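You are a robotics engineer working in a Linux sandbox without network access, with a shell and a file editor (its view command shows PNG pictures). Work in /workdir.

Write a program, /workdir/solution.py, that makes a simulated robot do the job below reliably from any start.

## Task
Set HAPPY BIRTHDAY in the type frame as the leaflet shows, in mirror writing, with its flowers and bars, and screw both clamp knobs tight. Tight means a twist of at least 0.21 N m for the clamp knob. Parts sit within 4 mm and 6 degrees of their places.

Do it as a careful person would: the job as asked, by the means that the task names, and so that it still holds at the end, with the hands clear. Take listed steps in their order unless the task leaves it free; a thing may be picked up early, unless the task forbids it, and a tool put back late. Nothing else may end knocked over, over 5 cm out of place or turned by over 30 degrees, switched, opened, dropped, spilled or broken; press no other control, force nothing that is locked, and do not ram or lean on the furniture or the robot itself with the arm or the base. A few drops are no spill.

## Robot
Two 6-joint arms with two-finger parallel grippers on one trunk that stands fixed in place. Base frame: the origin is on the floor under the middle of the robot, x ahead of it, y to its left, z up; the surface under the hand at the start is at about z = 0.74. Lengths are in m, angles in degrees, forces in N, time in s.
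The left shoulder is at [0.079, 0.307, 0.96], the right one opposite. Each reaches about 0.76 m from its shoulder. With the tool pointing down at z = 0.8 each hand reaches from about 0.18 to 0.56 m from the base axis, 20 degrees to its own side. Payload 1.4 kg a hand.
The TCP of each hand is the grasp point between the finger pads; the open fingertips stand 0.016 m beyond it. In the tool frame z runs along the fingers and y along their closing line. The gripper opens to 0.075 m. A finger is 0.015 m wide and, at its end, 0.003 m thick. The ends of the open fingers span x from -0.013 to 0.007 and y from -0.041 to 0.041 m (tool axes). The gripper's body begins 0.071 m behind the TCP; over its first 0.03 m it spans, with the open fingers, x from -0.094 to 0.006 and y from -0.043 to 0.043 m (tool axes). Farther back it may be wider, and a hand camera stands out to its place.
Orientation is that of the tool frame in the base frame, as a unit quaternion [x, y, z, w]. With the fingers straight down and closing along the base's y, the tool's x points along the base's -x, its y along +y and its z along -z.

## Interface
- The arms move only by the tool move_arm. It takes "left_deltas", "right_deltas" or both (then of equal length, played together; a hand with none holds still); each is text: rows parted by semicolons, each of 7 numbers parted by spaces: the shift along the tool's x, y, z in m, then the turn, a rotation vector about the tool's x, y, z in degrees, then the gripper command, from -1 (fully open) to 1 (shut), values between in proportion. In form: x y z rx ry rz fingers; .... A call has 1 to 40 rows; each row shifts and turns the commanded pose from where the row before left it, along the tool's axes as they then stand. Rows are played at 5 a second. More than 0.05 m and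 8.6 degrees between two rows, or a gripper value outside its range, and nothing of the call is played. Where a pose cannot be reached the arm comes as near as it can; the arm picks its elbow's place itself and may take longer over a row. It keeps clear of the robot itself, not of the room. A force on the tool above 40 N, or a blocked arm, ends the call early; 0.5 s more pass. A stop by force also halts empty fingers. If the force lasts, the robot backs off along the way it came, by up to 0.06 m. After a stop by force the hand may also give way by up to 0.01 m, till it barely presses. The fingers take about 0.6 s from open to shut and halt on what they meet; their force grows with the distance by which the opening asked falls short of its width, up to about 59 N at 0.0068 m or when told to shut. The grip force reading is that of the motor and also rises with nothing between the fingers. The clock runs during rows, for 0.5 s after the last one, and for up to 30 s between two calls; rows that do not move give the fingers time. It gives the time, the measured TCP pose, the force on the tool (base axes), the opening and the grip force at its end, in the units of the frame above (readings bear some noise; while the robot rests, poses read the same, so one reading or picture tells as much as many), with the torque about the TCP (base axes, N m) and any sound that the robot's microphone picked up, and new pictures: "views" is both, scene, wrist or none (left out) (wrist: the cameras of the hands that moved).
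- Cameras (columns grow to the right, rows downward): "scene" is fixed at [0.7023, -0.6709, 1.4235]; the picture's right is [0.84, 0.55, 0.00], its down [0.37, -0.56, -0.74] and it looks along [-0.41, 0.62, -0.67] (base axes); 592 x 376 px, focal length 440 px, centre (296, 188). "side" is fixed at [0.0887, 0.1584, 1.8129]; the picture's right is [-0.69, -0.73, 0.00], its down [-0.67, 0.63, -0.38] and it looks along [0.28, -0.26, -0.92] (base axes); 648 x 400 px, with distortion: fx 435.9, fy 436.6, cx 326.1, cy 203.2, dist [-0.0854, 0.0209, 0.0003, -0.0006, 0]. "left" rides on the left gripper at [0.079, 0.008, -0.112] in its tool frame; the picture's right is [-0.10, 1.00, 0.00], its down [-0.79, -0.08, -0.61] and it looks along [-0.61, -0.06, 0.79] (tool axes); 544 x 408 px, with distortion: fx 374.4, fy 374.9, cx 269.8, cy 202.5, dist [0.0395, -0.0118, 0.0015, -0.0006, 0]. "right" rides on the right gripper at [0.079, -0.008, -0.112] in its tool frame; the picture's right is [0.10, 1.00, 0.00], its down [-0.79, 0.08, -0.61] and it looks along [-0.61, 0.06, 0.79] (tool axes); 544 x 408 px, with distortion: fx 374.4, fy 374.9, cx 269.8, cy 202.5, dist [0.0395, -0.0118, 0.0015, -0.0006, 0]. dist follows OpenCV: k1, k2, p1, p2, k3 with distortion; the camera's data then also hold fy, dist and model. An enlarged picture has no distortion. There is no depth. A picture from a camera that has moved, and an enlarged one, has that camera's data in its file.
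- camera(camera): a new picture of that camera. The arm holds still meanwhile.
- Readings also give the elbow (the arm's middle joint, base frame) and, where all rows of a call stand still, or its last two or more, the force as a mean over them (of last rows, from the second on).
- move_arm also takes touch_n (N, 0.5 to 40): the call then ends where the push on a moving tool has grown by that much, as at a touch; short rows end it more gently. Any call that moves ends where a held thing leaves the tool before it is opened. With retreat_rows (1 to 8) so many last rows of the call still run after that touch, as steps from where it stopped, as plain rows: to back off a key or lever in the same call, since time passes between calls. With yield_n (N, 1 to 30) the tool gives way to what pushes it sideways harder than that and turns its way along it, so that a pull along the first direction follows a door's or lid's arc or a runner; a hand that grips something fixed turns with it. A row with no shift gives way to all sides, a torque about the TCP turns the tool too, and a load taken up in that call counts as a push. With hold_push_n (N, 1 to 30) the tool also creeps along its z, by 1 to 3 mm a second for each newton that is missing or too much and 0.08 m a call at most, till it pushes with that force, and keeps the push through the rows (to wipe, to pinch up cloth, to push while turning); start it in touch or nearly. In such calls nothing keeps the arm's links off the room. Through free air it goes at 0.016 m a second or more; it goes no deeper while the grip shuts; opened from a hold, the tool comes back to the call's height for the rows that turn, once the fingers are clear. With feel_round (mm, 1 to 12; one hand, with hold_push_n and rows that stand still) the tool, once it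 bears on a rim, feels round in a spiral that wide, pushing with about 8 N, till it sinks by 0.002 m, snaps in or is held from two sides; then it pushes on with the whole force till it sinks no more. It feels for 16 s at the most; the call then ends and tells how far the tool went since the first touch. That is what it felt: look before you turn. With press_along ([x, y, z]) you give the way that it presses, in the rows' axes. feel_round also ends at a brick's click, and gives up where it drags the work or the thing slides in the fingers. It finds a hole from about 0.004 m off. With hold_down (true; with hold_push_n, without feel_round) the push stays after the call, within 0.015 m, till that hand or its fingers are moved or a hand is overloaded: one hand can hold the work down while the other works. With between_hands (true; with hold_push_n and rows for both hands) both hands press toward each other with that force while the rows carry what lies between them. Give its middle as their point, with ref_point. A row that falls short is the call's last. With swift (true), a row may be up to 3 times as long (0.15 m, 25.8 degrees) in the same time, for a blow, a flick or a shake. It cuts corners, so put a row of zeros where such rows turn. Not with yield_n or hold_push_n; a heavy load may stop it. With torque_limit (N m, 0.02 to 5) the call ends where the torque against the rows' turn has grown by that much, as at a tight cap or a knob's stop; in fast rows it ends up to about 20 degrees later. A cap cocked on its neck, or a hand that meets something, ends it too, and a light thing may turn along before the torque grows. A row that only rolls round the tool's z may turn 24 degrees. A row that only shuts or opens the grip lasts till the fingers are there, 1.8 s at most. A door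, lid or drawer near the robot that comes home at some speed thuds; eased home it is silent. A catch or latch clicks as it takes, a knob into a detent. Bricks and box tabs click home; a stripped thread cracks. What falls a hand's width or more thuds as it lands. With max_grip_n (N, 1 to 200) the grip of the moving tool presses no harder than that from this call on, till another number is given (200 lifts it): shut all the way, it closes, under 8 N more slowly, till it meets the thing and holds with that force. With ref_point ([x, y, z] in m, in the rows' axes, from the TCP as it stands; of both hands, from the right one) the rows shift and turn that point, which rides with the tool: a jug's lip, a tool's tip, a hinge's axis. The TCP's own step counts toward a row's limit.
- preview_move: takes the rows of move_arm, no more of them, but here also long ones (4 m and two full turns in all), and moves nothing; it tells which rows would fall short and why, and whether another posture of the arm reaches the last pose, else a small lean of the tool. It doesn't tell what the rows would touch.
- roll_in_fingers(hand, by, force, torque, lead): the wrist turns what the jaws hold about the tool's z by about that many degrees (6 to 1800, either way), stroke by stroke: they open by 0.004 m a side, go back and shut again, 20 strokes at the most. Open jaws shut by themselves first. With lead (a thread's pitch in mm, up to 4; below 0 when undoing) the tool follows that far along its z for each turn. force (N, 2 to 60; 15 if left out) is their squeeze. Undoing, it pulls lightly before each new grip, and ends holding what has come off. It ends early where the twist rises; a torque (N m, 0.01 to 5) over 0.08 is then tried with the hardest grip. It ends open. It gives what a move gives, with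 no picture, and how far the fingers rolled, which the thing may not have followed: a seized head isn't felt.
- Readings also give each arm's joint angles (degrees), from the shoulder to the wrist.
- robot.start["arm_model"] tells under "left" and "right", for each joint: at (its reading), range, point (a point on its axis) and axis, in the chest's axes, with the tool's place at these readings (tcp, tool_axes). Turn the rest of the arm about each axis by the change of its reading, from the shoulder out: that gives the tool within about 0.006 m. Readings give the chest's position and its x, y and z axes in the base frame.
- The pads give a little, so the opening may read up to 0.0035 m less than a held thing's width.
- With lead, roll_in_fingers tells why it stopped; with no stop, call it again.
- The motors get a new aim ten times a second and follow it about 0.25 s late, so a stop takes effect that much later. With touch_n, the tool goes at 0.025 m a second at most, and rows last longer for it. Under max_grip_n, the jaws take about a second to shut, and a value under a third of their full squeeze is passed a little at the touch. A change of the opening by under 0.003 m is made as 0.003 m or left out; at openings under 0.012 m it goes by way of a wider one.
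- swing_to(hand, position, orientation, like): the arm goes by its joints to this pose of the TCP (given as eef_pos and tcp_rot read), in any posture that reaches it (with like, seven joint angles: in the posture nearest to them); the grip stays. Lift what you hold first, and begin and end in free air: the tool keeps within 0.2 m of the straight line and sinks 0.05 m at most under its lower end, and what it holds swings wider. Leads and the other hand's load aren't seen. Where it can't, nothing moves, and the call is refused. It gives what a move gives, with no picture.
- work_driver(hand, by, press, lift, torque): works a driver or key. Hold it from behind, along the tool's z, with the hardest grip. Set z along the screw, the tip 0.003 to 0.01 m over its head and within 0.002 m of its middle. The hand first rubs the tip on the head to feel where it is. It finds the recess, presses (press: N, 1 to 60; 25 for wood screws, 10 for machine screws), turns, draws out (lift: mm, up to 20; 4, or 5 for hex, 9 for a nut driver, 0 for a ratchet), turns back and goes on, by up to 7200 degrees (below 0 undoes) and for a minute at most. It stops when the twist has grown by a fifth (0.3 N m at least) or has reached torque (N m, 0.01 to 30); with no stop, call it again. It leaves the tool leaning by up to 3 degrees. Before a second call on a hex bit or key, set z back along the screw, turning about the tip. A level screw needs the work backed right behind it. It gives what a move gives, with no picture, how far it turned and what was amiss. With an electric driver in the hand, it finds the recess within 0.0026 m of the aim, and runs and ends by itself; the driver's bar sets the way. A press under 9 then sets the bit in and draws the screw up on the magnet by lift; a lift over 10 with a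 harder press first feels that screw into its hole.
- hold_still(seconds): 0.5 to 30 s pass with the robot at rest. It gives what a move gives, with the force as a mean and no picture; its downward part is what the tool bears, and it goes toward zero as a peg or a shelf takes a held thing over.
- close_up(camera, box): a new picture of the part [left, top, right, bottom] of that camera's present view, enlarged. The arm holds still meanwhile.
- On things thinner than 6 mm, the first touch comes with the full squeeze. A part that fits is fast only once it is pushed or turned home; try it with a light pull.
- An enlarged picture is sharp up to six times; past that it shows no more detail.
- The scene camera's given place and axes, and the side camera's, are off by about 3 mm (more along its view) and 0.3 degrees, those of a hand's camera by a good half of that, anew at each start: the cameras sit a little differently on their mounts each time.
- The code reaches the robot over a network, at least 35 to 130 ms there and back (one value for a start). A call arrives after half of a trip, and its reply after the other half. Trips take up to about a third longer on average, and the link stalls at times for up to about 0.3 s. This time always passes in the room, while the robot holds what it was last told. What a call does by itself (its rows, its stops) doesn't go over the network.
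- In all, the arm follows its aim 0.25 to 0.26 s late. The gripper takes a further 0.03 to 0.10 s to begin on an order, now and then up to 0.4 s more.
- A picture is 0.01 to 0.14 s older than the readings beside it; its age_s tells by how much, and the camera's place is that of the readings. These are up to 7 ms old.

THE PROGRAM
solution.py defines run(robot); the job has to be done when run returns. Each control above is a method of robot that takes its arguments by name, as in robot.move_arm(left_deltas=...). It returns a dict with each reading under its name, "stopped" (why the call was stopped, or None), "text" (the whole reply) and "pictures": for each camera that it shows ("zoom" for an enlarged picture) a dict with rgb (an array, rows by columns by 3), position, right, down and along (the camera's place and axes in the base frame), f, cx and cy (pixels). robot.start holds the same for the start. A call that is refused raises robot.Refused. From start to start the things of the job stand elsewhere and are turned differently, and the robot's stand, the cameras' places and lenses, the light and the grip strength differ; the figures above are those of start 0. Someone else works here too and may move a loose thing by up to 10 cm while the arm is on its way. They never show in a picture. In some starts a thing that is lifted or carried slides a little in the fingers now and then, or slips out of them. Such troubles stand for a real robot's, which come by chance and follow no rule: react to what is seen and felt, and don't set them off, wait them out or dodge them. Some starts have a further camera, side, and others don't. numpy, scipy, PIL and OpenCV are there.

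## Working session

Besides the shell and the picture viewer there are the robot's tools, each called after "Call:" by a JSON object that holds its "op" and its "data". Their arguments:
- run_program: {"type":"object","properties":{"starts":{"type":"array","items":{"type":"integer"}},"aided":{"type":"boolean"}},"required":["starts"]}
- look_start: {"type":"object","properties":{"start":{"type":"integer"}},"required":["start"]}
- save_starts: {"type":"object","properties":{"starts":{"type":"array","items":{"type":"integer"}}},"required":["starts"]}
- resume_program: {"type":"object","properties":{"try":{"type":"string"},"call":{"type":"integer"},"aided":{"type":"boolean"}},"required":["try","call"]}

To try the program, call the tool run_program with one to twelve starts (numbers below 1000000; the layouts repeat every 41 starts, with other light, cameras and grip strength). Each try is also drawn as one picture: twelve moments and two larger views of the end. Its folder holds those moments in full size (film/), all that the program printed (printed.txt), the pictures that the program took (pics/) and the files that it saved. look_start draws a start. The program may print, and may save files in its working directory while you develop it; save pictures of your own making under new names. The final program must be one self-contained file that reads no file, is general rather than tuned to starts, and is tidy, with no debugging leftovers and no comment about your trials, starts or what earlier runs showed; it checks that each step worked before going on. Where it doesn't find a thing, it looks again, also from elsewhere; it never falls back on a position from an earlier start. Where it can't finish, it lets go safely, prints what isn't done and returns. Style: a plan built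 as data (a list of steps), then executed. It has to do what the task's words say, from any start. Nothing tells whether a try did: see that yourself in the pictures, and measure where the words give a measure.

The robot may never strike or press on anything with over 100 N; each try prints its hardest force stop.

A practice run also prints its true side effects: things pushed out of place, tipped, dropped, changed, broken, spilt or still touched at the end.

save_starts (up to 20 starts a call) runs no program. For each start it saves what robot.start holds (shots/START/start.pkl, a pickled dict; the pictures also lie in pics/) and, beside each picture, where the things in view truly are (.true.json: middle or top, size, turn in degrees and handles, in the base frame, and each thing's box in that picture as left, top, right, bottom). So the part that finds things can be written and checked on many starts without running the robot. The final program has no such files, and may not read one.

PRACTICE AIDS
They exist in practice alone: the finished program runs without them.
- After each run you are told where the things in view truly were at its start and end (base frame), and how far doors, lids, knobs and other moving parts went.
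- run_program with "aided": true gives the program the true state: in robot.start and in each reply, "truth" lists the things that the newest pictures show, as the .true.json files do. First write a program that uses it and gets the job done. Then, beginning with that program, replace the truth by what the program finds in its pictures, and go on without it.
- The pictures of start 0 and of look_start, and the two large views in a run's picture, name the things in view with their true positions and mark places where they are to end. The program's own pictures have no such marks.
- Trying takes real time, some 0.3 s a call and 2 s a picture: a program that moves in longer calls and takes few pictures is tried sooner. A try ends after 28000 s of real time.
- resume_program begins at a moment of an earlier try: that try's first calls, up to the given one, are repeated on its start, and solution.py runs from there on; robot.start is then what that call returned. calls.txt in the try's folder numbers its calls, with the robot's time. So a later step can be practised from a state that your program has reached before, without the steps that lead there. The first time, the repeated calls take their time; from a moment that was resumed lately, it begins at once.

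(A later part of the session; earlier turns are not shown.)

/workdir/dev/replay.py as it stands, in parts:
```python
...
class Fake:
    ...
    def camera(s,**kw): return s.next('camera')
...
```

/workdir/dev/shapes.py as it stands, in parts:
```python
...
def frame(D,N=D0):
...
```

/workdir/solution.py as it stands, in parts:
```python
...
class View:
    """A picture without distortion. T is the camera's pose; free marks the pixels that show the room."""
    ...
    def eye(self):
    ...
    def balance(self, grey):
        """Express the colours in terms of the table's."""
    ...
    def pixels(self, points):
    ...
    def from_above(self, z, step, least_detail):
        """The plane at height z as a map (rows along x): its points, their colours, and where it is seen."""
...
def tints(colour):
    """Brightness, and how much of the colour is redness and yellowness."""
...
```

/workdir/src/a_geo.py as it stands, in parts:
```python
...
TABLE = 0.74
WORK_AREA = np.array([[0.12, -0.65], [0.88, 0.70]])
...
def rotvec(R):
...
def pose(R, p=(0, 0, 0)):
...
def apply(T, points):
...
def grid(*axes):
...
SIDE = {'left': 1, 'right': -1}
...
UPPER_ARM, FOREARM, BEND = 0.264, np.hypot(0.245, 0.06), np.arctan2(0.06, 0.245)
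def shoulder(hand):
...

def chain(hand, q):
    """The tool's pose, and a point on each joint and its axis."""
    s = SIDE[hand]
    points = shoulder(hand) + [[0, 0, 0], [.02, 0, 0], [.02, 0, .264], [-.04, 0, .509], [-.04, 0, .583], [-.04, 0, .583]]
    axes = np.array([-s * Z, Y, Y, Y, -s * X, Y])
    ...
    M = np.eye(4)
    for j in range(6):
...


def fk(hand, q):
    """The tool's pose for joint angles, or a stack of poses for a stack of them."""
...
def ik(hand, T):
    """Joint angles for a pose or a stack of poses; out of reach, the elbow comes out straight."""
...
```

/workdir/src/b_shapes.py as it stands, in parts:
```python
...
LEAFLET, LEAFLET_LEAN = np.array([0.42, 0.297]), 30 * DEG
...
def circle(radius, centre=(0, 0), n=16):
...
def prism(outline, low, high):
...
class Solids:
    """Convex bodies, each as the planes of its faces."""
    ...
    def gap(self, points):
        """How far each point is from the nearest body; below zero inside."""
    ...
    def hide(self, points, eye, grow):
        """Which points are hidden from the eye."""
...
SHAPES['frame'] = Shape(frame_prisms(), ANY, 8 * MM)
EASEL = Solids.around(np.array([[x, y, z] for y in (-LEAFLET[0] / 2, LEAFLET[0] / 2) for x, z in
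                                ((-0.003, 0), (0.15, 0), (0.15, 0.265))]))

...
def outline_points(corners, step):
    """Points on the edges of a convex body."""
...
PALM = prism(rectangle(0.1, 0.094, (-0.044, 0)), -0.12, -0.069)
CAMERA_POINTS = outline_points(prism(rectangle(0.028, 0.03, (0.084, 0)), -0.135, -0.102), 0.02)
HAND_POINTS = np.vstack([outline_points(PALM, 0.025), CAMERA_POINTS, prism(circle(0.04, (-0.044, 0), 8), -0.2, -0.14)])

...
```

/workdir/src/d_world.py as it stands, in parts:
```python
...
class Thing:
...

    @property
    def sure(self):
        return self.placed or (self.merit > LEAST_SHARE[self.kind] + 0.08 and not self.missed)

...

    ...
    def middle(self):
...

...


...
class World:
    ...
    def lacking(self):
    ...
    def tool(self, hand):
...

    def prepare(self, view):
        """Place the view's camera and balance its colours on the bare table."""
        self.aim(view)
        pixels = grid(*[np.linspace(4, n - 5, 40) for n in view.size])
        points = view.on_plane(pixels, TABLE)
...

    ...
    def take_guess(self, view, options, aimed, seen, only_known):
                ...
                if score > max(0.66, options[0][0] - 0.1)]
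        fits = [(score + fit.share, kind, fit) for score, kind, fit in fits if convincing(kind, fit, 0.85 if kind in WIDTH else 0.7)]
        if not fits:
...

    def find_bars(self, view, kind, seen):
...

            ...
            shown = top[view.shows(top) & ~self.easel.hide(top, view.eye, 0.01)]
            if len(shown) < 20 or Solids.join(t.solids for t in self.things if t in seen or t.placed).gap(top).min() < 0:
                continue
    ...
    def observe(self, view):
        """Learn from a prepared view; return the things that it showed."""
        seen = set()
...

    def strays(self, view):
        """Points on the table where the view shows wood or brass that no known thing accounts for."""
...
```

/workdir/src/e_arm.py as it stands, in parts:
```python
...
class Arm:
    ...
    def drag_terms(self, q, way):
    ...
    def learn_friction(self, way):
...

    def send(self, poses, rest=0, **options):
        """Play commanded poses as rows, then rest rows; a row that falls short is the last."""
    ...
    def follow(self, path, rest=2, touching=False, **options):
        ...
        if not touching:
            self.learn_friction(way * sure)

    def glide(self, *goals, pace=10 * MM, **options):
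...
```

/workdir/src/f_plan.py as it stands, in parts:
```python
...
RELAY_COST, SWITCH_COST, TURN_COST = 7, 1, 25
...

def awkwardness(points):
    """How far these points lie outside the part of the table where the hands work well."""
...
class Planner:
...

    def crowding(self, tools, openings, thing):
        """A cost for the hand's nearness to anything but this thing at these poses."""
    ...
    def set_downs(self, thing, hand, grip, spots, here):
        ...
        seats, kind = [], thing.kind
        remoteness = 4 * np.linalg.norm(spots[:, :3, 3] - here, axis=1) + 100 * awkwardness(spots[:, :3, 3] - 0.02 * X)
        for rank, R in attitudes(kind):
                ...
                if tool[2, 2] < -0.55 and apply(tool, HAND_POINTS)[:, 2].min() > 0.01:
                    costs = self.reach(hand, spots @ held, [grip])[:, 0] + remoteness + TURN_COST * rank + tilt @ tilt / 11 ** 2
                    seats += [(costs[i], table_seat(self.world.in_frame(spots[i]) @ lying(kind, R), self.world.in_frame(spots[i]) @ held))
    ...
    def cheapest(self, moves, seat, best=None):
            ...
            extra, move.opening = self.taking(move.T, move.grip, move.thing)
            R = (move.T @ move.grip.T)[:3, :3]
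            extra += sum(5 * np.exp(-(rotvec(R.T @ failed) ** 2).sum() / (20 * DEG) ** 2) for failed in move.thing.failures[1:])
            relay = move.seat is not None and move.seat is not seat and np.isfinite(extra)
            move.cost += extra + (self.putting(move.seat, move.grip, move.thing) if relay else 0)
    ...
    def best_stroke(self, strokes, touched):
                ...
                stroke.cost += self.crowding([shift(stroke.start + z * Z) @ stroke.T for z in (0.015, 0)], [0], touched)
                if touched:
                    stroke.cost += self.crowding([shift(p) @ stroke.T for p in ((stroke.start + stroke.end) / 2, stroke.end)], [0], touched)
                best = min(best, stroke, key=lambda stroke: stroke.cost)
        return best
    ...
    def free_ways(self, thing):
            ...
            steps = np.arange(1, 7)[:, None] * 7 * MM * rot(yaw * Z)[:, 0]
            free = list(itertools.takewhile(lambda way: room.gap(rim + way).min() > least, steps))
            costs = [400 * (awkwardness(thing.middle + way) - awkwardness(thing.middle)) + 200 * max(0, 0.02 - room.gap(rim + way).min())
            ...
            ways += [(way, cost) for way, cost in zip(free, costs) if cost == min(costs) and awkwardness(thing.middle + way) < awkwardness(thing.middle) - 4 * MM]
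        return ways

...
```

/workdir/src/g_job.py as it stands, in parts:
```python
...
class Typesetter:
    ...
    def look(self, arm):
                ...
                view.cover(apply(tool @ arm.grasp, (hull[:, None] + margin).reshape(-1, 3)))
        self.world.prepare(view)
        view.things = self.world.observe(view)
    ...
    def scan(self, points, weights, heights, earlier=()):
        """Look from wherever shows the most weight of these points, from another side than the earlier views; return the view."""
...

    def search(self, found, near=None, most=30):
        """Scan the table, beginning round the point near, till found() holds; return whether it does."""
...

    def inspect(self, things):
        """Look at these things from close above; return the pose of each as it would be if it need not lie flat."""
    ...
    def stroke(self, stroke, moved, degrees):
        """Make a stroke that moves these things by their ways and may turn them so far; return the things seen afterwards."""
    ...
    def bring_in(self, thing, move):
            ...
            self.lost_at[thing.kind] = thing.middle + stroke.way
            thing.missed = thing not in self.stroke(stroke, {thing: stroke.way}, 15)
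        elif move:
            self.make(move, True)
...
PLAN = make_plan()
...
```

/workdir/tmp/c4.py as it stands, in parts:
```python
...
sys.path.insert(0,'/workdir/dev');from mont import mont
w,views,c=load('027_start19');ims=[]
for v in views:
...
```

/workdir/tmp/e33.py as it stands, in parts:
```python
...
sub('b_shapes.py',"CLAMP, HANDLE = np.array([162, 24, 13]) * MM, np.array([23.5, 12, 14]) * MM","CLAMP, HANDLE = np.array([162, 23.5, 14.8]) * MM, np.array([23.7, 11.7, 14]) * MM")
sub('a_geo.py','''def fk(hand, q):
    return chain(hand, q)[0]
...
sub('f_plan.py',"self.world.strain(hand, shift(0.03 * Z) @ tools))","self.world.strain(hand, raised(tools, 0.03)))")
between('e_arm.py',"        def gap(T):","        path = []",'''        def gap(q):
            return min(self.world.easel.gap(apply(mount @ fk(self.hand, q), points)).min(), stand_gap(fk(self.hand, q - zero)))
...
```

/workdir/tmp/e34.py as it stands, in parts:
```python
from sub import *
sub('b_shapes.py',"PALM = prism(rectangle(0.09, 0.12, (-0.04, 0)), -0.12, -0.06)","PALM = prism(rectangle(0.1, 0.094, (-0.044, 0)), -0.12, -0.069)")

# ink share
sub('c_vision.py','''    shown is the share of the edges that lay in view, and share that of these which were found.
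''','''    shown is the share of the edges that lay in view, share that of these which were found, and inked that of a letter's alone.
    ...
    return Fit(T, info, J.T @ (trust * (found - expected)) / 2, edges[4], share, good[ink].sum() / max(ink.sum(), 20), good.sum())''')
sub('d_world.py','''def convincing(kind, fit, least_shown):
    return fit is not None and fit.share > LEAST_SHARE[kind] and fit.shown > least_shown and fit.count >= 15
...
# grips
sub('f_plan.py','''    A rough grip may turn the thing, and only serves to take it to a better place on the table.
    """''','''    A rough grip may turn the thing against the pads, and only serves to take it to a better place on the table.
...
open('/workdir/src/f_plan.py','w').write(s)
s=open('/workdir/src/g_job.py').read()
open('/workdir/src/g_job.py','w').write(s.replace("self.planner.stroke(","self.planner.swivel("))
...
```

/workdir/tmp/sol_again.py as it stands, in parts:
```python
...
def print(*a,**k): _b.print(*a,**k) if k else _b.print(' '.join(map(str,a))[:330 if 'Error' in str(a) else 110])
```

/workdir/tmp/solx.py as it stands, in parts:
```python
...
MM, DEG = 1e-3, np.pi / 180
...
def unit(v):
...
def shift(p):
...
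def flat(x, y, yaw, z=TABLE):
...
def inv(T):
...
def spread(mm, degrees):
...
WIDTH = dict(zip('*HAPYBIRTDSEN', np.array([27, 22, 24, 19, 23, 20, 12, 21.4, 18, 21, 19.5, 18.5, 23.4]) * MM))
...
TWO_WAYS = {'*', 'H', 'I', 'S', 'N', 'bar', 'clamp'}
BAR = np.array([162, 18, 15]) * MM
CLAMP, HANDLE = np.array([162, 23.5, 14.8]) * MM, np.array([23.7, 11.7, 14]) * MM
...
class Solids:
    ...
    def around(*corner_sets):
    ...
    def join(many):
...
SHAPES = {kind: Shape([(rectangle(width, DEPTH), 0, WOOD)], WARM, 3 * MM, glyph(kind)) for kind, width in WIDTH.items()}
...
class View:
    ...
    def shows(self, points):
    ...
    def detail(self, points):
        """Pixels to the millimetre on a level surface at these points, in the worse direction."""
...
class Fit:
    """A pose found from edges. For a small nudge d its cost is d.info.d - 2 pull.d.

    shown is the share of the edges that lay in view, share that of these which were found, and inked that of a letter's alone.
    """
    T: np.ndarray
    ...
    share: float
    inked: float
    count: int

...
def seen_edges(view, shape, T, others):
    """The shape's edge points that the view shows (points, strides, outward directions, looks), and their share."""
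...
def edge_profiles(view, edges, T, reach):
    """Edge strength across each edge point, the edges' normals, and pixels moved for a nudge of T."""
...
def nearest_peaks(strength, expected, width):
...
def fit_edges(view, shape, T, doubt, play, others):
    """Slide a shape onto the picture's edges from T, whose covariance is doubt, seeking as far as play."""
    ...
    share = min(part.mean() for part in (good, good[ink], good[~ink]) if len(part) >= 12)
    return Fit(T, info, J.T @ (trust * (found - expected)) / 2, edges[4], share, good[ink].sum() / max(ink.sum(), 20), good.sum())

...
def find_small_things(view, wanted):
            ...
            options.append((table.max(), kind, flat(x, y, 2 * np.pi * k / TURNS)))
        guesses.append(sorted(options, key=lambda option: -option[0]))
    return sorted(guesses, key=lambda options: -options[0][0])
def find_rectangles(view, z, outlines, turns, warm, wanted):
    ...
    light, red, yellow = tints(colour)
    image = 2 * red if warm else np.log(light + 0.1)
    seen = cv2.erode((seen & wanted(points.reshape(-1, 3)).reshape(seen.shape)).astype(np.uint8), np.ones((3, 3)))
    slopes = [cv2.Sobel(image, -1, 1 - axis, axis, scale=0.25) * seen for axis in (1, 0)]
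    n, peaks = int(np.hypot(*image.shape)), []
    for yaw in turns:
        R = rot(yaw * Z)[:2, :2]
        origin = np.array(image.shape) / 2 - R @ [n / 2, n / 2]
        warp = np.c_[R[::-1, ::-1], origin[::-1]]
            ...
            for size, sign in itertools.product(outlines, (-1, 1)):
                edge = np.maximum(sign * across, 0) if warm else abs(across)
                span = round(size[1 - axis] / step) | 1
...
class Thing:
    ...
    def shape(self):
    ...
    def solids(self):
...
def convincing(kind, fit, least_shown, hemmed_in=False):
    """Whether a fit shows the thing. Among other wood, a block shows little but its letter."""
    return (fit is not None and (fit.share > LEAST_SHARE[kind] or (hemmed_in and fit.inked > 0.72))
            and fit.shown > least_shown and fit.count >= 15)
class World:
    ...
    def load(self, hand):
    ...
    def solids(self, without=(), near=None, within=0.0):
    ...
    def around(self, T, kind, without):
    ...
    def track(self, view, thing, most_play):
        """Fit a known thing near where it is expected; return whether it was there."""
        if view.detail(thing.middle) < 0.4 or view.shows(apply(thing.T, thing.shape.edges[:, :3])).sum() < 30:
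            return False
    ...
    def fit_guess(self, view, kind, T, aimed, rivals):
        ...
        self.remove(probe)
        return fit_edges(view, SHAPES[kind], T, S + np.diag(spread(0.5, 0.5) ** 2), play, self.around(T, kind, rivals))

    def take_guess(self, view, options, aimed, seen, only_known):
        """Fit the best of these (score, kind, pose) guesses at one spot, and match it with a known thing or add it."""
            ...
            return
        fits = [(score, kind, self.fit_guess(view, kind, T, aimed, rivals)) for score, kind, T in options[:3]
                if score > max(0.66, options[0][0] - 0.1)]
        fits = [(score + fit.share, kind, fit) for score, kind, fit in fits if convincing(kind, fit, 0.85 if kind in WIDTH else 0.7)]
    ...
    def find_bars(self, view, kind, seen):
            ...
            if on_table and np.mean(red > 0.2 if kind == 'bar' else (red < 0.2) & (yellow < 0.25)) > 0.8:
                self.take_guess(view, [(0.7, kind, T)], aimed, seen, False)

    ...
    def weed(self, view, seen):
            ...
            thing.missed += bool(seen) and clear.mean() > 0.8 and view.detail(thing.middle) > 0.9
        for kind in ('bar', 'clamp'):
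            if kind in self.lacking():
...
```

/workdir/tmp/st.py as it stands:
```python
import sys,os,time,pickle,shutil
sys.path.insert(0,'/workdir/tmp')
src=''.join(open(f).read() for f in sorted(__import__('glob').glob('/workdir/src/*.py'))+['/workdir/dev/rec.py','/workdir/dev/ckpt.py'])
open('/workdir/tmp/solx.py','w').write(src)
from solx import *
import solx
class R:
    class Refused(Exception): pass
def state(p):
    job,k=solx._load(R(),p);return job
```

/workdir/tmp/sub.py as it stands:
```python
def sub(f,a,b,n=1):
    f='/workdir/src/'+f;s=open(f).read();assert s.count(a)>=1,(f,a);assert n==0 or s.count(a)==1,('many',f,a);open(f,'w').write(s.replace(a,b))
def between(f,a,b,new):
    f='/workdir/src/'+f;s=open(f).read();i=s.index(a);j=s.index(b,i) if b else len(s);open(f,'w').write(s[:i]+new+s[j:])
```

View /workdir/tmp/a.png

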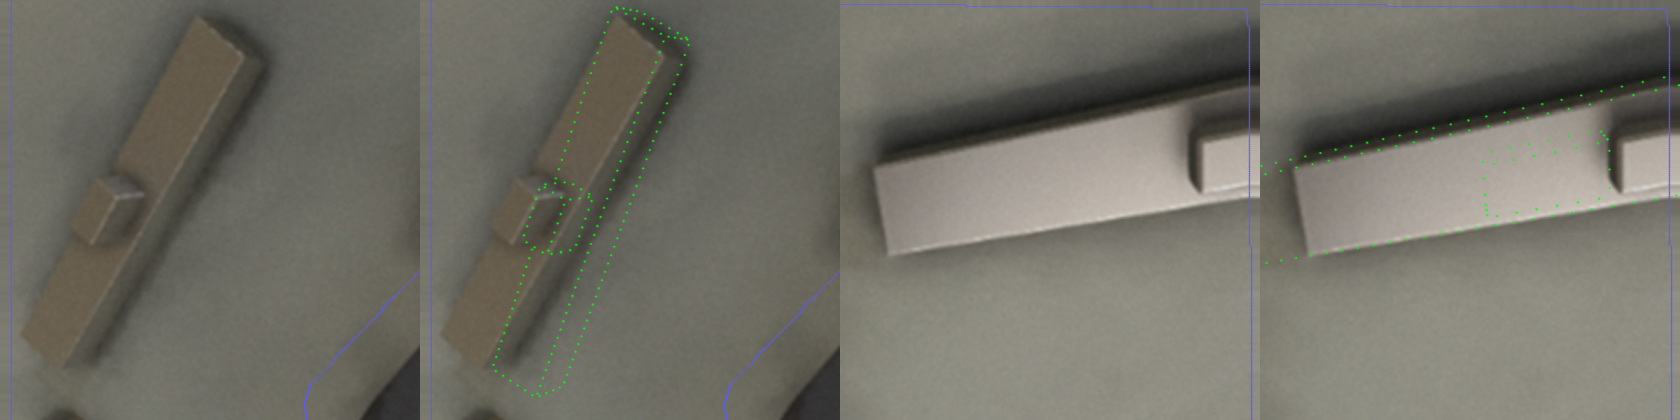

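```bash
cd /workdir/tmp; cat > c5.py <<'E'
from vs import *
import solx
sh=SHAPES['clamp']
def stats(v,T,others):
    e=seen_edges(v,sh,T,others)
    if len(e[0])<12: return None
    s,n,J=edge_profiles(v,e,T,4);found,trust=nearest_peaks(s,np.zeros(len(J)),1.2);good=(trust>.2)&(abs(found)<1.2)
    across=abs(unit(e[1])[:,0])<.5
    return good.mean(),good[across].mean() if across.any() else 0,across.sum(),e[4]
D=np.diag(np.array([5*MM,5*MM,MM,DEG/2,DEG/2,4*DEG])**2)
for name in names:
    w,views,c=load(name)
    if name=='027_start19': c=flat(.5,-.44,16*DEG)
    for v in views:
        room=w.solids()
        s=stats(v,c,room)
        if s and s[3]>.6 and v.detail(c[:3,3])>.5:
            out=[]
            for d in(0,-24,24,-45,45):
                f=fit_edges(v,sh,c@shift(d*MM*X),D,9*MM,room);s=f and stats(v,f.T,room)
                out.append('%3.0f %.2f %.2f %2d %.1f'%((inv(c)@f.T)[0,3]/MM,*s) if s else ' '*20)
            print(name[4:],v.n,'%.1f'%v.detail(c[:3,3]),' | '.join(out))
E
python3 c5.py
```

```text
start10 35 1.1  -0 0.98 1.00 35 1.0 | -24 0.66 0.22 27 1.0 |  21 0.66 0.37 35 1.0 | -47 0.53 0.04 24 1.0 |  43 0.50 0.17 41 1.0
start10 37 0.8  -1 0.96 0.94 32 0.9 | -25 0.63 0.27 41 1.0 |  23 0.68 0.26 31 0.8 | -43 0.50 0.10 41 1.0 |  46 0.65 0.22 27 0.7
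start10 48 0.6   0 0.75 0.82 38 0.8 | -23 0.50 0.24 38 0.7 |  24 0.49 0.21 28 0.9 | -43 0.42 0.03 32 0.6 |  44 0.38 0.06 36 1.0
start4 33 0.9  -3 0.78 0.82 28 0.8 | -26 0.56 0.29 21 0.7 |  22 0.47 0.24 37 1.0 | -44 0.49 0.05 21 0.6 |  46 0.31 0.03 38 1.0
start4 49 0.9   1 0.88 0.88 32 1.0 | -23 0.58 0.25 32 1.0 |  25 0.63 0.27 22 0.8 | -44 0.45 0.12 24 0.9 |  45 0.56 0.14 22 0.8
start0 29 1.1   1 0.56 0.78 32 1.0 | -22 0.50 0.32 22 0.9 |  24 0.49 0.36 22 0.9 | -43 0.45 0.05 22 0.8 |  44 0.46 0.23 22 0.8
start1 25 1.0  -2 0.83 0.36 22 0.8 | -18 0.76 0.27 22 0.7 |  20 0.72 0.31 16 0.8 | -47 0.68 0.07 15 0.5 |  45 0.66 0.20 20 0.7
start2 41 1.1  -0 0.89 1.00 35 1.0 | -23 0.57 0.29 35 1.0 |  22 0.57 0.20 35 1.0 | -49 0.39 0.12 32 1.0 |  42 0.45 0.09 35 1.0
start3 27 0.9   2 0.67 0.79 48 1.0 | -23 0.39 0.20 41 1.0 |  25 0.43 0.21 38 1.0 | -42 0.28 0.05 38 0.9 |  47 0.35 0.07 28 0.9
start3 31 1.1   1 0.90 0.88 32 1.0 | -22 0.75 0.36 22 0.9 |  26 0.61 0.19 27 1.0 | -44 0.66 0.18 22 0.8 |  52 0.52 0.26 34 1.0
start0 33 1.0   1 0.72 0.72 32 0.9 | -23 0.55 0.36 28 0.9 |  24 0.48 0.22 36 0.9 | -45 0.43 0.23 30 0.9 |  40 0.37 0.03 32 0.9
start0 37 0.8   1 0.67 0.89 18 0.7 | -23 0.35 0.14 28 0.7 |  24 0.43 0.39 18 0.7 | -39 0.33 0.06 32 0.6 |  50 0.37 0.09 22 0.7
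start7 23 1.0  -1 0.85 0.85 39 1.0 | -26 0.72 0.40 25 0.8 |  25 0.47 0.20 41 1.0 | -50 0.63 0.16 25 0.7 |  46 0.41 0.15 41 1.0
start8 6 0.8   1 0.75 0.35 48 1.0 | -24 0.55 0.17 48 1.0 |  30 0.63 0.24 41 1.0 | -44 0.47 0.07 44 1.0 |  46 0.57 0.07 28 0.8
start8 12 0.7   3 0.82 0.66 38 0.8 | -20 0.64 0.24 37 0.7 |  25 0.63 0.29 38 0.9 | -42 0.60 0.19 32 0.5 |  46 0.51 0.06 36 0.9
start8 47 0.8   6 0.89 0.90 39 0.9 | -30 0.44 0.12 48 1.0 |  20 0.63 0.18 38 0.9 | -43 0.44 0.16 44 1.0 |  41 0.51 0.13 38 0.8
start8 56 1.3   5 0.39 0.64 36 1.0 | -23 0.42 0.21 38 1.0 |  27 0.28 0.23 31 0.9 | -44 0.34 0.04 47 1.0 |  44 0.33 0.09 22 0.8
start9 17 1.0   3 0.70 0.79 24 0.6 | -20 0.41 0.40 15 0.6 |  25 0.42 0.00 18 0.4 | -44 0.35 0.00 12 0.6 |  42 0.50 0.10 10 0.3
start9 19 0.9   4 0.80 0.93 28 0.7 | -27 0.47 0.14 28 0.8 |  27 0.57 0.32 22 0.6 | -44 0.43 0.05 22 0.9 |  43 0.59 0.12 25 0.4
start9 33 1.1   1 0.98 0.97 35 1.0 | -23 0.64 0.31 32 1.0 |  25 0.65 0.26 35 1.0 | -44 0.50 0.12 32 1.0 |  43 0.49 0.03 35 1.0
start9 37 1.1  -1 0.95 1.00 35 1.0 | -22 0.65 0.23 35 1.0 |  23 0.66 0.31 32 0.9 | -42 0.54 0.06 31 0.9 |  45 0.53 0.11 35 0.9
start10 37 0.7   1 0.92 0.97 38 1.0 | -23 0.62 0.24 38 1.0 |  24 0.64 0.24 38 1.0 | -49 0.59 0.27 22 0.8 |  44 0.58 0.32 38 0.9
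start17 24 0.7   0 0.85 0.65 26 0.6 | -22 0.59 0.19 31 0.8 |  23 0.76 0.28 18 0.4 | -43 0.53 0.22 23 0.8 |  42 0.72 0.38 16 0.3
start17 31 0.9   1 0.90 0.97 32 1.0 | -23 0.76 0.50 22 0.9 |  25 0.68 0.25 32 1.0 | -46 0.65 0.18 22 0.8 |  45 0.55 0.12 32 1.0
start17 39 0.8   1 0.82 0.83 48 1.0 | -22 0.62 0.21 48 1.0 |  24 0.62 0.32 38 1.0 | -43 0.53 0.12 43 1.0 |  47 0.51 0.13 38 1.0
start17 43 1.2   1 0.93 0.96 25 0.8 | -22 0.62 0.36 22 0.9 |  24 0.71 0.45 22 0.6 | -39 0.59 0.39 28 0.9 |  44 0.69 0.25 16 0.5
start17 53 1.2   0 0.70 0.91 22 0.7 | -24 0.44 0.35 20 0.8 |  27 0.56 0.41 22 0.5 | -50 0.41 0.19 16 0.8 |  48 0.78 0.80 10 0.3
start19 29 0.8   9 0.80 0.71 48 1.0 | -25 0.40 0.10 48 1.0 |  22 0.58 0.15 48 1.0 | -45 0.35 0.08 48 1.0 |  44 0.43 0.22 45 0.9
start4 29 0.8   2 0.85 1.00 22 0.9 | -22 0.69 0.36 22 0.8 |  26 0.44 0.19 32 1.0 | -43 0.32 0.14 22 0.7 |  49 0.31 0.09 34 1.0
start4 45 0.9   1 0.72 0.77 48 1.0 | -23 0.54 0.29 31 0.9 |  24 0.43 0.12 48 1.0 | -47 0.47 0.14 28 0.8 |  43 0.37 0.04 48 1.0
```

```bash
cd /workdir/tmp; cat > e35.py <<'E'
from sub import *
# long things: the edges across them tell
sub('c_vision.py',"""    shown is the share of the edges that lay in view, share that of these which were found, and inked that of a letter's alone.
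""","""    shown is the share of the edges that lay in view, and share that of these which were found;
    telling is the same for the edges that tell most: a block's letter, or those across a bar.
""")
sub('c_vision.py',"    inked: float\n","    telling: float\n")
sub('c_vision.py',"""    return Fit(T, info, J.T @ (trust * (found - expected)) / 2, edges[4], share, good[ink].sum() / max(ink.sum(), 20), good.sum())""",
"""    telling = good[ink if shape.letter else abs(unit(edges[1])[:, 0]) < 0.5]
    return Fit(T, info, J.T @ (trust * (found - expected)) / 2, edges[4], share, telling.sum() / max(len(telling), 20), good.sum())""")
sub('d_world.py',"(hemmed_in and fit.inked > 0.72)","(hemmed_in and kind in WIDTH and fit.telling > 0.72)")
sub('d_world.py',"""        return fit_edges(view, SHAPES[kind], T, S + np.diag(spread(0.5, 0.5) ** 2), play, self.around(T, kind, rivals))
""","""        fit = fit_edges(view, SHAPES[kind], T, S + np.diag(spread(0.5, 0.5) ** 2), play, self.around(T, kind, rivals))
        if fit is not None and kind in LONG:
            fit.share = min(fit.share, fit.telling + 0.1)
        return fit
""")
sub('d_world.py',"for score, kind, T in options[:3]\n                if score > max(0.66, options[0][0] - 0.1)]","for score, kind, T in options\n                if score > max(0.66, options[0][0] - 0.1)]")
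sub('c_vision.py',"guesses.append(sorted(options, key=lambda option: -option[0]))","guesses.append(sorted(options, key=lambda option: -option[0])[:3])")
sub('d_world.py',"self.take_guess(view, [(0.7, kind, T)], aimed, seen, False)","self.take_guess(view, [(0.7, kind, T @ shift(x * MM * X)) for x in (0, -15, 15, -30, 30, -45, 45)], aimed, seen, False)")
sub('d_world.py',"for kind in ('bar', 'clamp'):","for kind in LONG:")
sub('g_job.py',"kind in ('bar', 'clamp')","kind in LONG")
sub('b_shapes.py',"BAR = np.array","LONG = ('bar', 'clamp')\nBAR = np.array")
sub('c_vision.py',"image = 2 * red if warm else np.log(light + 0.1)","image = 2 * red if warm else np.dstack([np.log(light + 0.1), 2 * (red + yellow)])")
sub('c_vision.py',"""    slopes = [cv2.Sobel(image, -1, 1 - axis, axis, scale=0.25) * seen for axis in (1, 0)]
    n, peaks = int(np.hypot(*image.shape)), []""","""    slopes = [(cv2.Sobel(image, -1, 1 - axis, axis, scale=0.25).T * seen.T).T for axis in (1, 0)]
    n, peaks = int(np.hypot(*seen.shape)), []""")
sub('c_vision.py',"origin = np.array(image.shape) / 2","origin = np.array(seen.shape) / 2")
sub('c_vision.py',"if warm else abs(across)","if warm else np.hypot(across[..., 0], across[..., 1])")
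# side views
sub('d_world.py',"if view.detail(thing.middle) < 0.4 or view.shows(","far = view.detail(thing.middle) < 0.4 and np.linalg.norm(thing.middle - view.eye) > 0.23\n        if far or view.shows(")
E
python3 e35.py; cat > c6.py <<'E'
from vs import *
import solx
sh=SHAPES['clamp'];t0=time.time();n=0
for name in names:
    w,views,c=load(name)
    if name=='027_start19': c=flat(.508,-.438,16*DEG)
    room=w.solids();out=[]
    for v in views:
        res=[]
        def tg(view,options,aimed,seen,only):
            fits=[]
            for _,k,T in options:
                f=fit_edges(v,SHAPES[k],T,np.diag(np.array([5*MM,5*MM,MM,DEG/2,DEG/2,4*DEG])**2),9*MM,room)
                if f: f.share=min(f.share,f.telling+.1)
                if convincing(k,f,.7): fits.append(f)
            if fits: res.append(max(fits,key=lambda f:f.share))
        w.take_guess=tg;w.find_bars(v,'clamp',set(w.things));n+=1
        e=seen_edges(v,sh,c,room);vis=len(e[0])>12 and e[4]>.7 and v.detail(c[:3,3])>.5
        if vis or res: out.append('%d%s:'%(v.n,'*'*int(vis))+','.join(('ok' if np.linalg.norm((f.T-c)[:2,3])<.012 else str(f.T[:2,3]))+'%.2f/%.2f'%(f.share,f.shown) for f in res))
    print(name[4:],*out)
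print((time.time()-t0)/n)
E
python3 c6.py
```

```text
start10 20:ok0.87/0.96,ok0.92/0.95 35*:ok0.98/1.00 37*:ok0.96/0.89 48*:ok0.77/0.79
start4 22:ok0.88/1.00 33*:ok0.70/0.86 49*:ok0.79/1.00
start0 29*:ok0.58/1.00
start1 25*:ok0.98/0.77
start2 41*:ok0.86/0.96
start3 27*:ok0.68/1.00 31*:ok0.90/1.00,ok0.91/1.00
start0 33*:ok0.72/0.93 37*:ok0.67/0.72
start7 23*:ok0.83/0.98
start8 6*:ok0.87/1.00 12*: 47*:ok0.90/0.93,ok0.90/0.93 56*:
start9 14:ok0.84/0.97 19*: 33*:ok0.98/1.00 37*:ok0.95/1.00
start10 20:ok0.88/1.00,ok0.76/1.00 37*:ok0.91/1.00
start17 20:ok0.89/0.81 31*:ok0.90/1.00 39*:ok0.81/1.00,ok0.58/1.00 43*:ok0.93/0.76,ok0.90/0.76 53*:
start19 29*:ok0.81/1.00,ok0.58/1.00
start4 22:ok0.92/1.00 29*:ok0.89/0.87 45*:ok0.65/1.00
0.5434171419103437
```

```bash
cd /workdir/tmp; cat > e36.py <<'E'
from sub import *
sub('d_world.py',"convincing(kind, fit, 0.85 if kind in WIDTH else 0.7)","convincing(kind, fit, 0.85 if kind in WIDTH else 0.5 if kind in LONG else 0.7)")
sub('d_world.py',"if len(shown) < 20 or","if len(shown) < 14 or")
E
python3 e36.py; sed -i 's/convincing(k,f,.7)/convincing(k,f,.5)/; s/e\[4\]>.7/e[4]>.5/' c6.py; python3 c6.py
```

```text
start10 20:ok0.87/0.96,ok0.92/0.95 35*:ok0.98/1.00 37*:ok0.96/0.89 48*:ok0.77/0.79
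start4 22:ok0.88/1.00 33*:ok0.70/0.86 49*:ok0.79/1.00 51*:ok0.83/0.55
start0 29*:ok0.58/1.00
start1 20*: 25*:ok0.98/0.77
start2 41*:ok0.86/0.96
start3 27*:ok0.68/1.00 31*:ok0.90/1.00,ok0.91/1.00
start0 33*:ok0.72/0.93 37*:ok0.67/0.72
start7 23*:ok0.83/0.98
start8 6*:ok0.87/1.00 12*: 47*:ok0.90/0.93,ok0.90/0.93 56*:
start9 14:ok0.84/0.97 17*: 19*: 33*:ok0.98/1.00 37*:ok0.95/1.00
start10 20:ok0.88/1.00,ok0.76/1.00 28*: 37*:ok0.91/1.00
start17 20:ok0.89/0.81 24*: 31*:ok0.90/1.00 39*:ok0.81/1.00,ok0.58/1.00 43*:ok0.93/0.76,ok0.90/0.76 53*:ok0.73/0.70 63*:
start19 29*:ok0.81/1.00,ok0.58/1.00 51*:ok0.80/0.51
start4 22:ok0.92/1.00 29*:ok0.89/0.87 45*:ok0.65/1.00
0.5565514856249975
```

```bash
cd /workdir/tmp; cat > e37.py <<'E'
from sub import *
# balance split from prepare
sub('d_world.py','''    def prepare(self, view):
        """Place the view's camera and balance its colours on the bare table."""
        self.aim(view)
''','''    def balance(self, view):
        """Balance a view's colours on the bare table."""
''')
sub('g_job.py',"self.world.prepare(view)","self.world.balance(view)")
sub('d_world.py','"""Learn from a prepared view;','"""Learn from a balanced view;')
between('d_world.py',"    def strays(self, view):",None,'''    def wood(self, view):
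        """Points on the table where the view shows wood or brass."""
        above = view.from_above(TABLE, 5 * MM, 0.15)
        if above is None:
            return np.zeros((0, 3))
        points, colour, seen = above
        _, red, yellow = tints(colour)
        points = points[cv2.erode((seen & (red + yellow > 0.4) & (yellow > 0.15)).astype(np.uint8), np.ones((2, 2))) > 0]
        return points[~self.easel.hide(points, view.eye, 0.02)]

    def strays(self, sightings):
        """Of the wood seen from each eye, the points that no sure thing accounts for; and the places of the unsure things."""
        known = Solids.join(thing.solids for thing in self.things if thing.sure)
        return np.vstack([points[~known.hide(points, eye, 0.024 * (eye[2] - TABLE))] for eye, points in sightings]
                         + [apply(t.T, t.shape.corners) for t in self.things if not t.sure and self.lacking()[t.kind]])


''')
between('g_job.py',"    def search(self, found","    def inspect(",'''    def overview(self):
        """The view from the fixed camera."""
        picture = self.robot.camera(camera='scene')['pictures']['scene']
        view = View(picture, 'scene')
        view.T = pose(np.array([picture[axis] for axis in ('right', 'down', 'along')]).T, picture['position'])
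        self.world.balance(view)
        return view

    def search(self, found, near=None, most=30):
        """Scan the table till found() holds, first round the point near and where stray wood shows; return whether it holds."""
        world, centre, sightings = self.world, self.world.frame.T[:3, 3], []
        points = grid(*[np.arange(a, b, 0.025) for a, b in WORK_AREA.T], [TABLE + 0.015])
        points = points[(points[:, 0] > centre[0] - 0.22) & (remoteness(points) < 0.77) & (world.easel.gap(points) > 0.01)]
        weights, interest = np.exp(-(np.linalg.norm(points - centre, axis=1) / 0.48) ** 4), np.full(len(points), 12.0)
        if near is not None:
            weights += 50 * np.exp(-((points - near)[:, :2] ** 2).sum(1) / 0.08 ** 2)
        for k in range(most):
            if found():
                break
            view = view if k else self.overview()
            sightings.append((view.eye, world.wood(view)))
            hinted = np.linalg.norm(points[:, None] - world.strays(sightings), axis=2).min(1, initial=1) < 0.03
            self.log('scan', dict(world.lacking()), hinted.sum())
            view = self.scan(points, weights + hinted * interest, (0.24, 0.34) if k < 15 and near is None else (0.2, 0.3))
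            shown = self.shown(view, points)
            weights[shown] *= 0.15
            interest[shown & hinted] *= 0.5
        return found()

''')
between('f_plan.py',"def awkwardness(points):","GRIPS = ","")
sub('a_geo.py',"def chain(hand, q):",'''def remoteness(points):
    """How far these points lie from the nearer shoulder, seen from above."""
    return np.min([np.linalg.norm((points - shoulder(hand))[..., :2], axis=-1) for hand in SIDE], 0)


def chain(hand, q):''')
sub('f_plan.py',"    def crowding(self","""    def awkwardness(self, points):
        \"\"\"How far these points lie outside the part of the table where the hands work well.\"\"\"
        hemmed = np.maximum(0, 0.075 - self.world.easel.gap(points * [1, 1, 0] + (TABLE + 0.07) * Z))
        return np.maximum(0, remoteness(points) - 0.55) + np.maximum(0, 0.28 - points[:, 0]) + hemmed

    def crowding(self""")
sub('f_plan.py',"""        remoteness = 4 * np.linalg.norm(spots[:, :3, 3] - here, axis=1) + 100 * awkwardness(spots[:, :3, 3] - 0.02 * X)""",
"""        bother = 4 * np.linalg.norm(spots[:, :3, 3] - here, axis=1) + 200 * self.awkwardness(spots[:, :3, 3])""")
sub('f_plan.py',"[:, 0] + remoteness + TURN_COST","[:, 0] + bother + TURN_COST")
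between('f_plan.py',"            free = list(itertools.takewhile","        return ways","""            free = np.array(list(itertools.takewhile(lambda way: room.gap(rim + way).min() > least, steps))).reshape(-1, 3)
            gains = self.awkwardness(thing.middle[None]) - self.awkwardness(thing.middle + free)
            costs = [200 * max(0, 0.02 - room.gap(rim + way).min()) - 400 * gain for way, gain in zip(free, gains)]
            ways += [(way, cost) for way, cost, gain in zip(free, costs, gains) if cost == min(costs) and gain > 4 * MM]
""")
sub('b_shapes.py',"for y in (-LEAFLET[0] / 2, LEAFLET[0] / 2) for x, z in\n","for y in np.array([-1, 1]) * (LEAFLET[0] / 2 + 0.005) for x, z in\n")
sub('b_shapes.py',"HAND_POINTS = np.vstack([outline_points(PALM, 0.025), CAMERA_POINTS, prism(circle(0.04, (-0.044, 0), 8), -0.2, -0.14)])",
"HAND_POINTS = np.vstack([outline_points(PALM, 0.025), CAMERA_POINTS, np.linspace([0.025, 0, -0.12], [0.05, 0, -0.12], 2),\n                         prism(circle(0.04, (-0.044, 0), 8), -0.2, -0.14)])")
# failures for strokes
sub('d_world.py',"""    @property
    def shape(self):""",'''    def distrust(self, tool):
        """A cost for coming at the thing with the hand turned as it was when that failed before."""
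        return sum(5 * np.exp(-(rotvec(tool[:3, :3].T @ failed) ** 2).sum() / (20 * DEG) ** 2) for failed in self.failures[1:])

    @property
    def shape(self):''')
sub('f_plan.py',"""            R = (move.T @ move.grip.T)[:3, :3]
            extra += sum(5 * np.exp(-(rotvec(R.T @ failed) ** 2).sum() / (20 * DEG) ** 2) for failed in move.thing.failures[1:])
""","""            extra += move.thing.distrust(move.T @ move.grip.T)
""")
sub('f_plan.py',"""                if touched:
""","""                if touched:
                    stroke.cost += touched.distrust(stroke.T)
""")
sub('g_job.py',"""            thing.missed = thing not in self.stroke(stroke, {thing: stroke.way}, 15)
""","""            thing.failures += (stroke.T[:3, :3],)
            thing.missed = thing not in self.stroke(stroke, {thing: stroke.way}, 15)
            thing.failures = thing.failures[:-1]
""")
# drift of the command near the straight elbow
sub('e_arm.py',"    def send(self, poses",'''    def learn_drift(self, way):
        """With the elbow nearly straight, a millimetre's error in the commanded pose is a degree of the elbow: take it out."""
        aim = ik(self.hand, self.command)
        if way[2] and self.q[2] < BEND + 35 * DEG:
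            miss = aim[2] - self.q[2] - (self.drag_terms(self.q, way) * self.friction)[2].sum()
            self.command = fk(self.hand, aim - 0.7 * miss * np.array([0, -0.5, 1, -0.5, 0, 0]))

    def send(self, poses''')
sub('e_arm.py',"""            self.learn_friction(way * sure)
""","""            moved = np.sign(self.q - start) * (abs(self.q - start) > 0.3 * DEG)
            self.learn_drift(moved if len(path) < 3 else way * sure)
            self.learn_friction(way * sure)
""")
E
python3 e37.py; cd ..; sh dev/build.sh dev/rec.py dev/ckpt.py dev/full.py; grep -n "awkwardness\|prepare" solution.py; cat > dev/findonly.py <<'E'

del PLAN[2:]
_fp=Typesetter.find_parts
def _fp2(job):
    _fp(job);print('lacking',dict(job.world.lacking()),'calls',job.robot.n)
    job.log('THINGS',[(t.kind,*t.T[:2,3].round(3)) for t in job.world.things if t.kind in('knob','clamp') or remoteness(t.middle)>.6])
PLAN[1]=(PLAN[1][0],_fp2,())
_ov=Typesetter.overview
def _ov2(job):
    v=_ov(job);im=cv2.resize(v.rgb,None,fx=2,fy=2)
    for p in v.pixels(job.world.strays([(v.eye,job.world.wood(v))])): cv2.circle(im,tuple(int(x) for x in np.clip(p*2,-9,9999)),1,(0,255,0),-1)
    cv2.imwrite('v%04d.jpg'%job.robot.n,im[...,::-1]);return v
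Typesetter.overview=_ov2
E
sh dev/build.sh dev/rec.py dev/ckpt.py dev/full.py dev/findonly.py
```

```text
1599:    def awkwardness(self, points):
1721:        bother = 4 * np.linalg.norm(spots[:, :3, 3] - here, axis=1) + 200 * self.awkwardness(spots[:, :3, 3])
1799:            gains = self.awkwardness(thing.middle[None]) - self.awkwardness(thing.middle + free)
```

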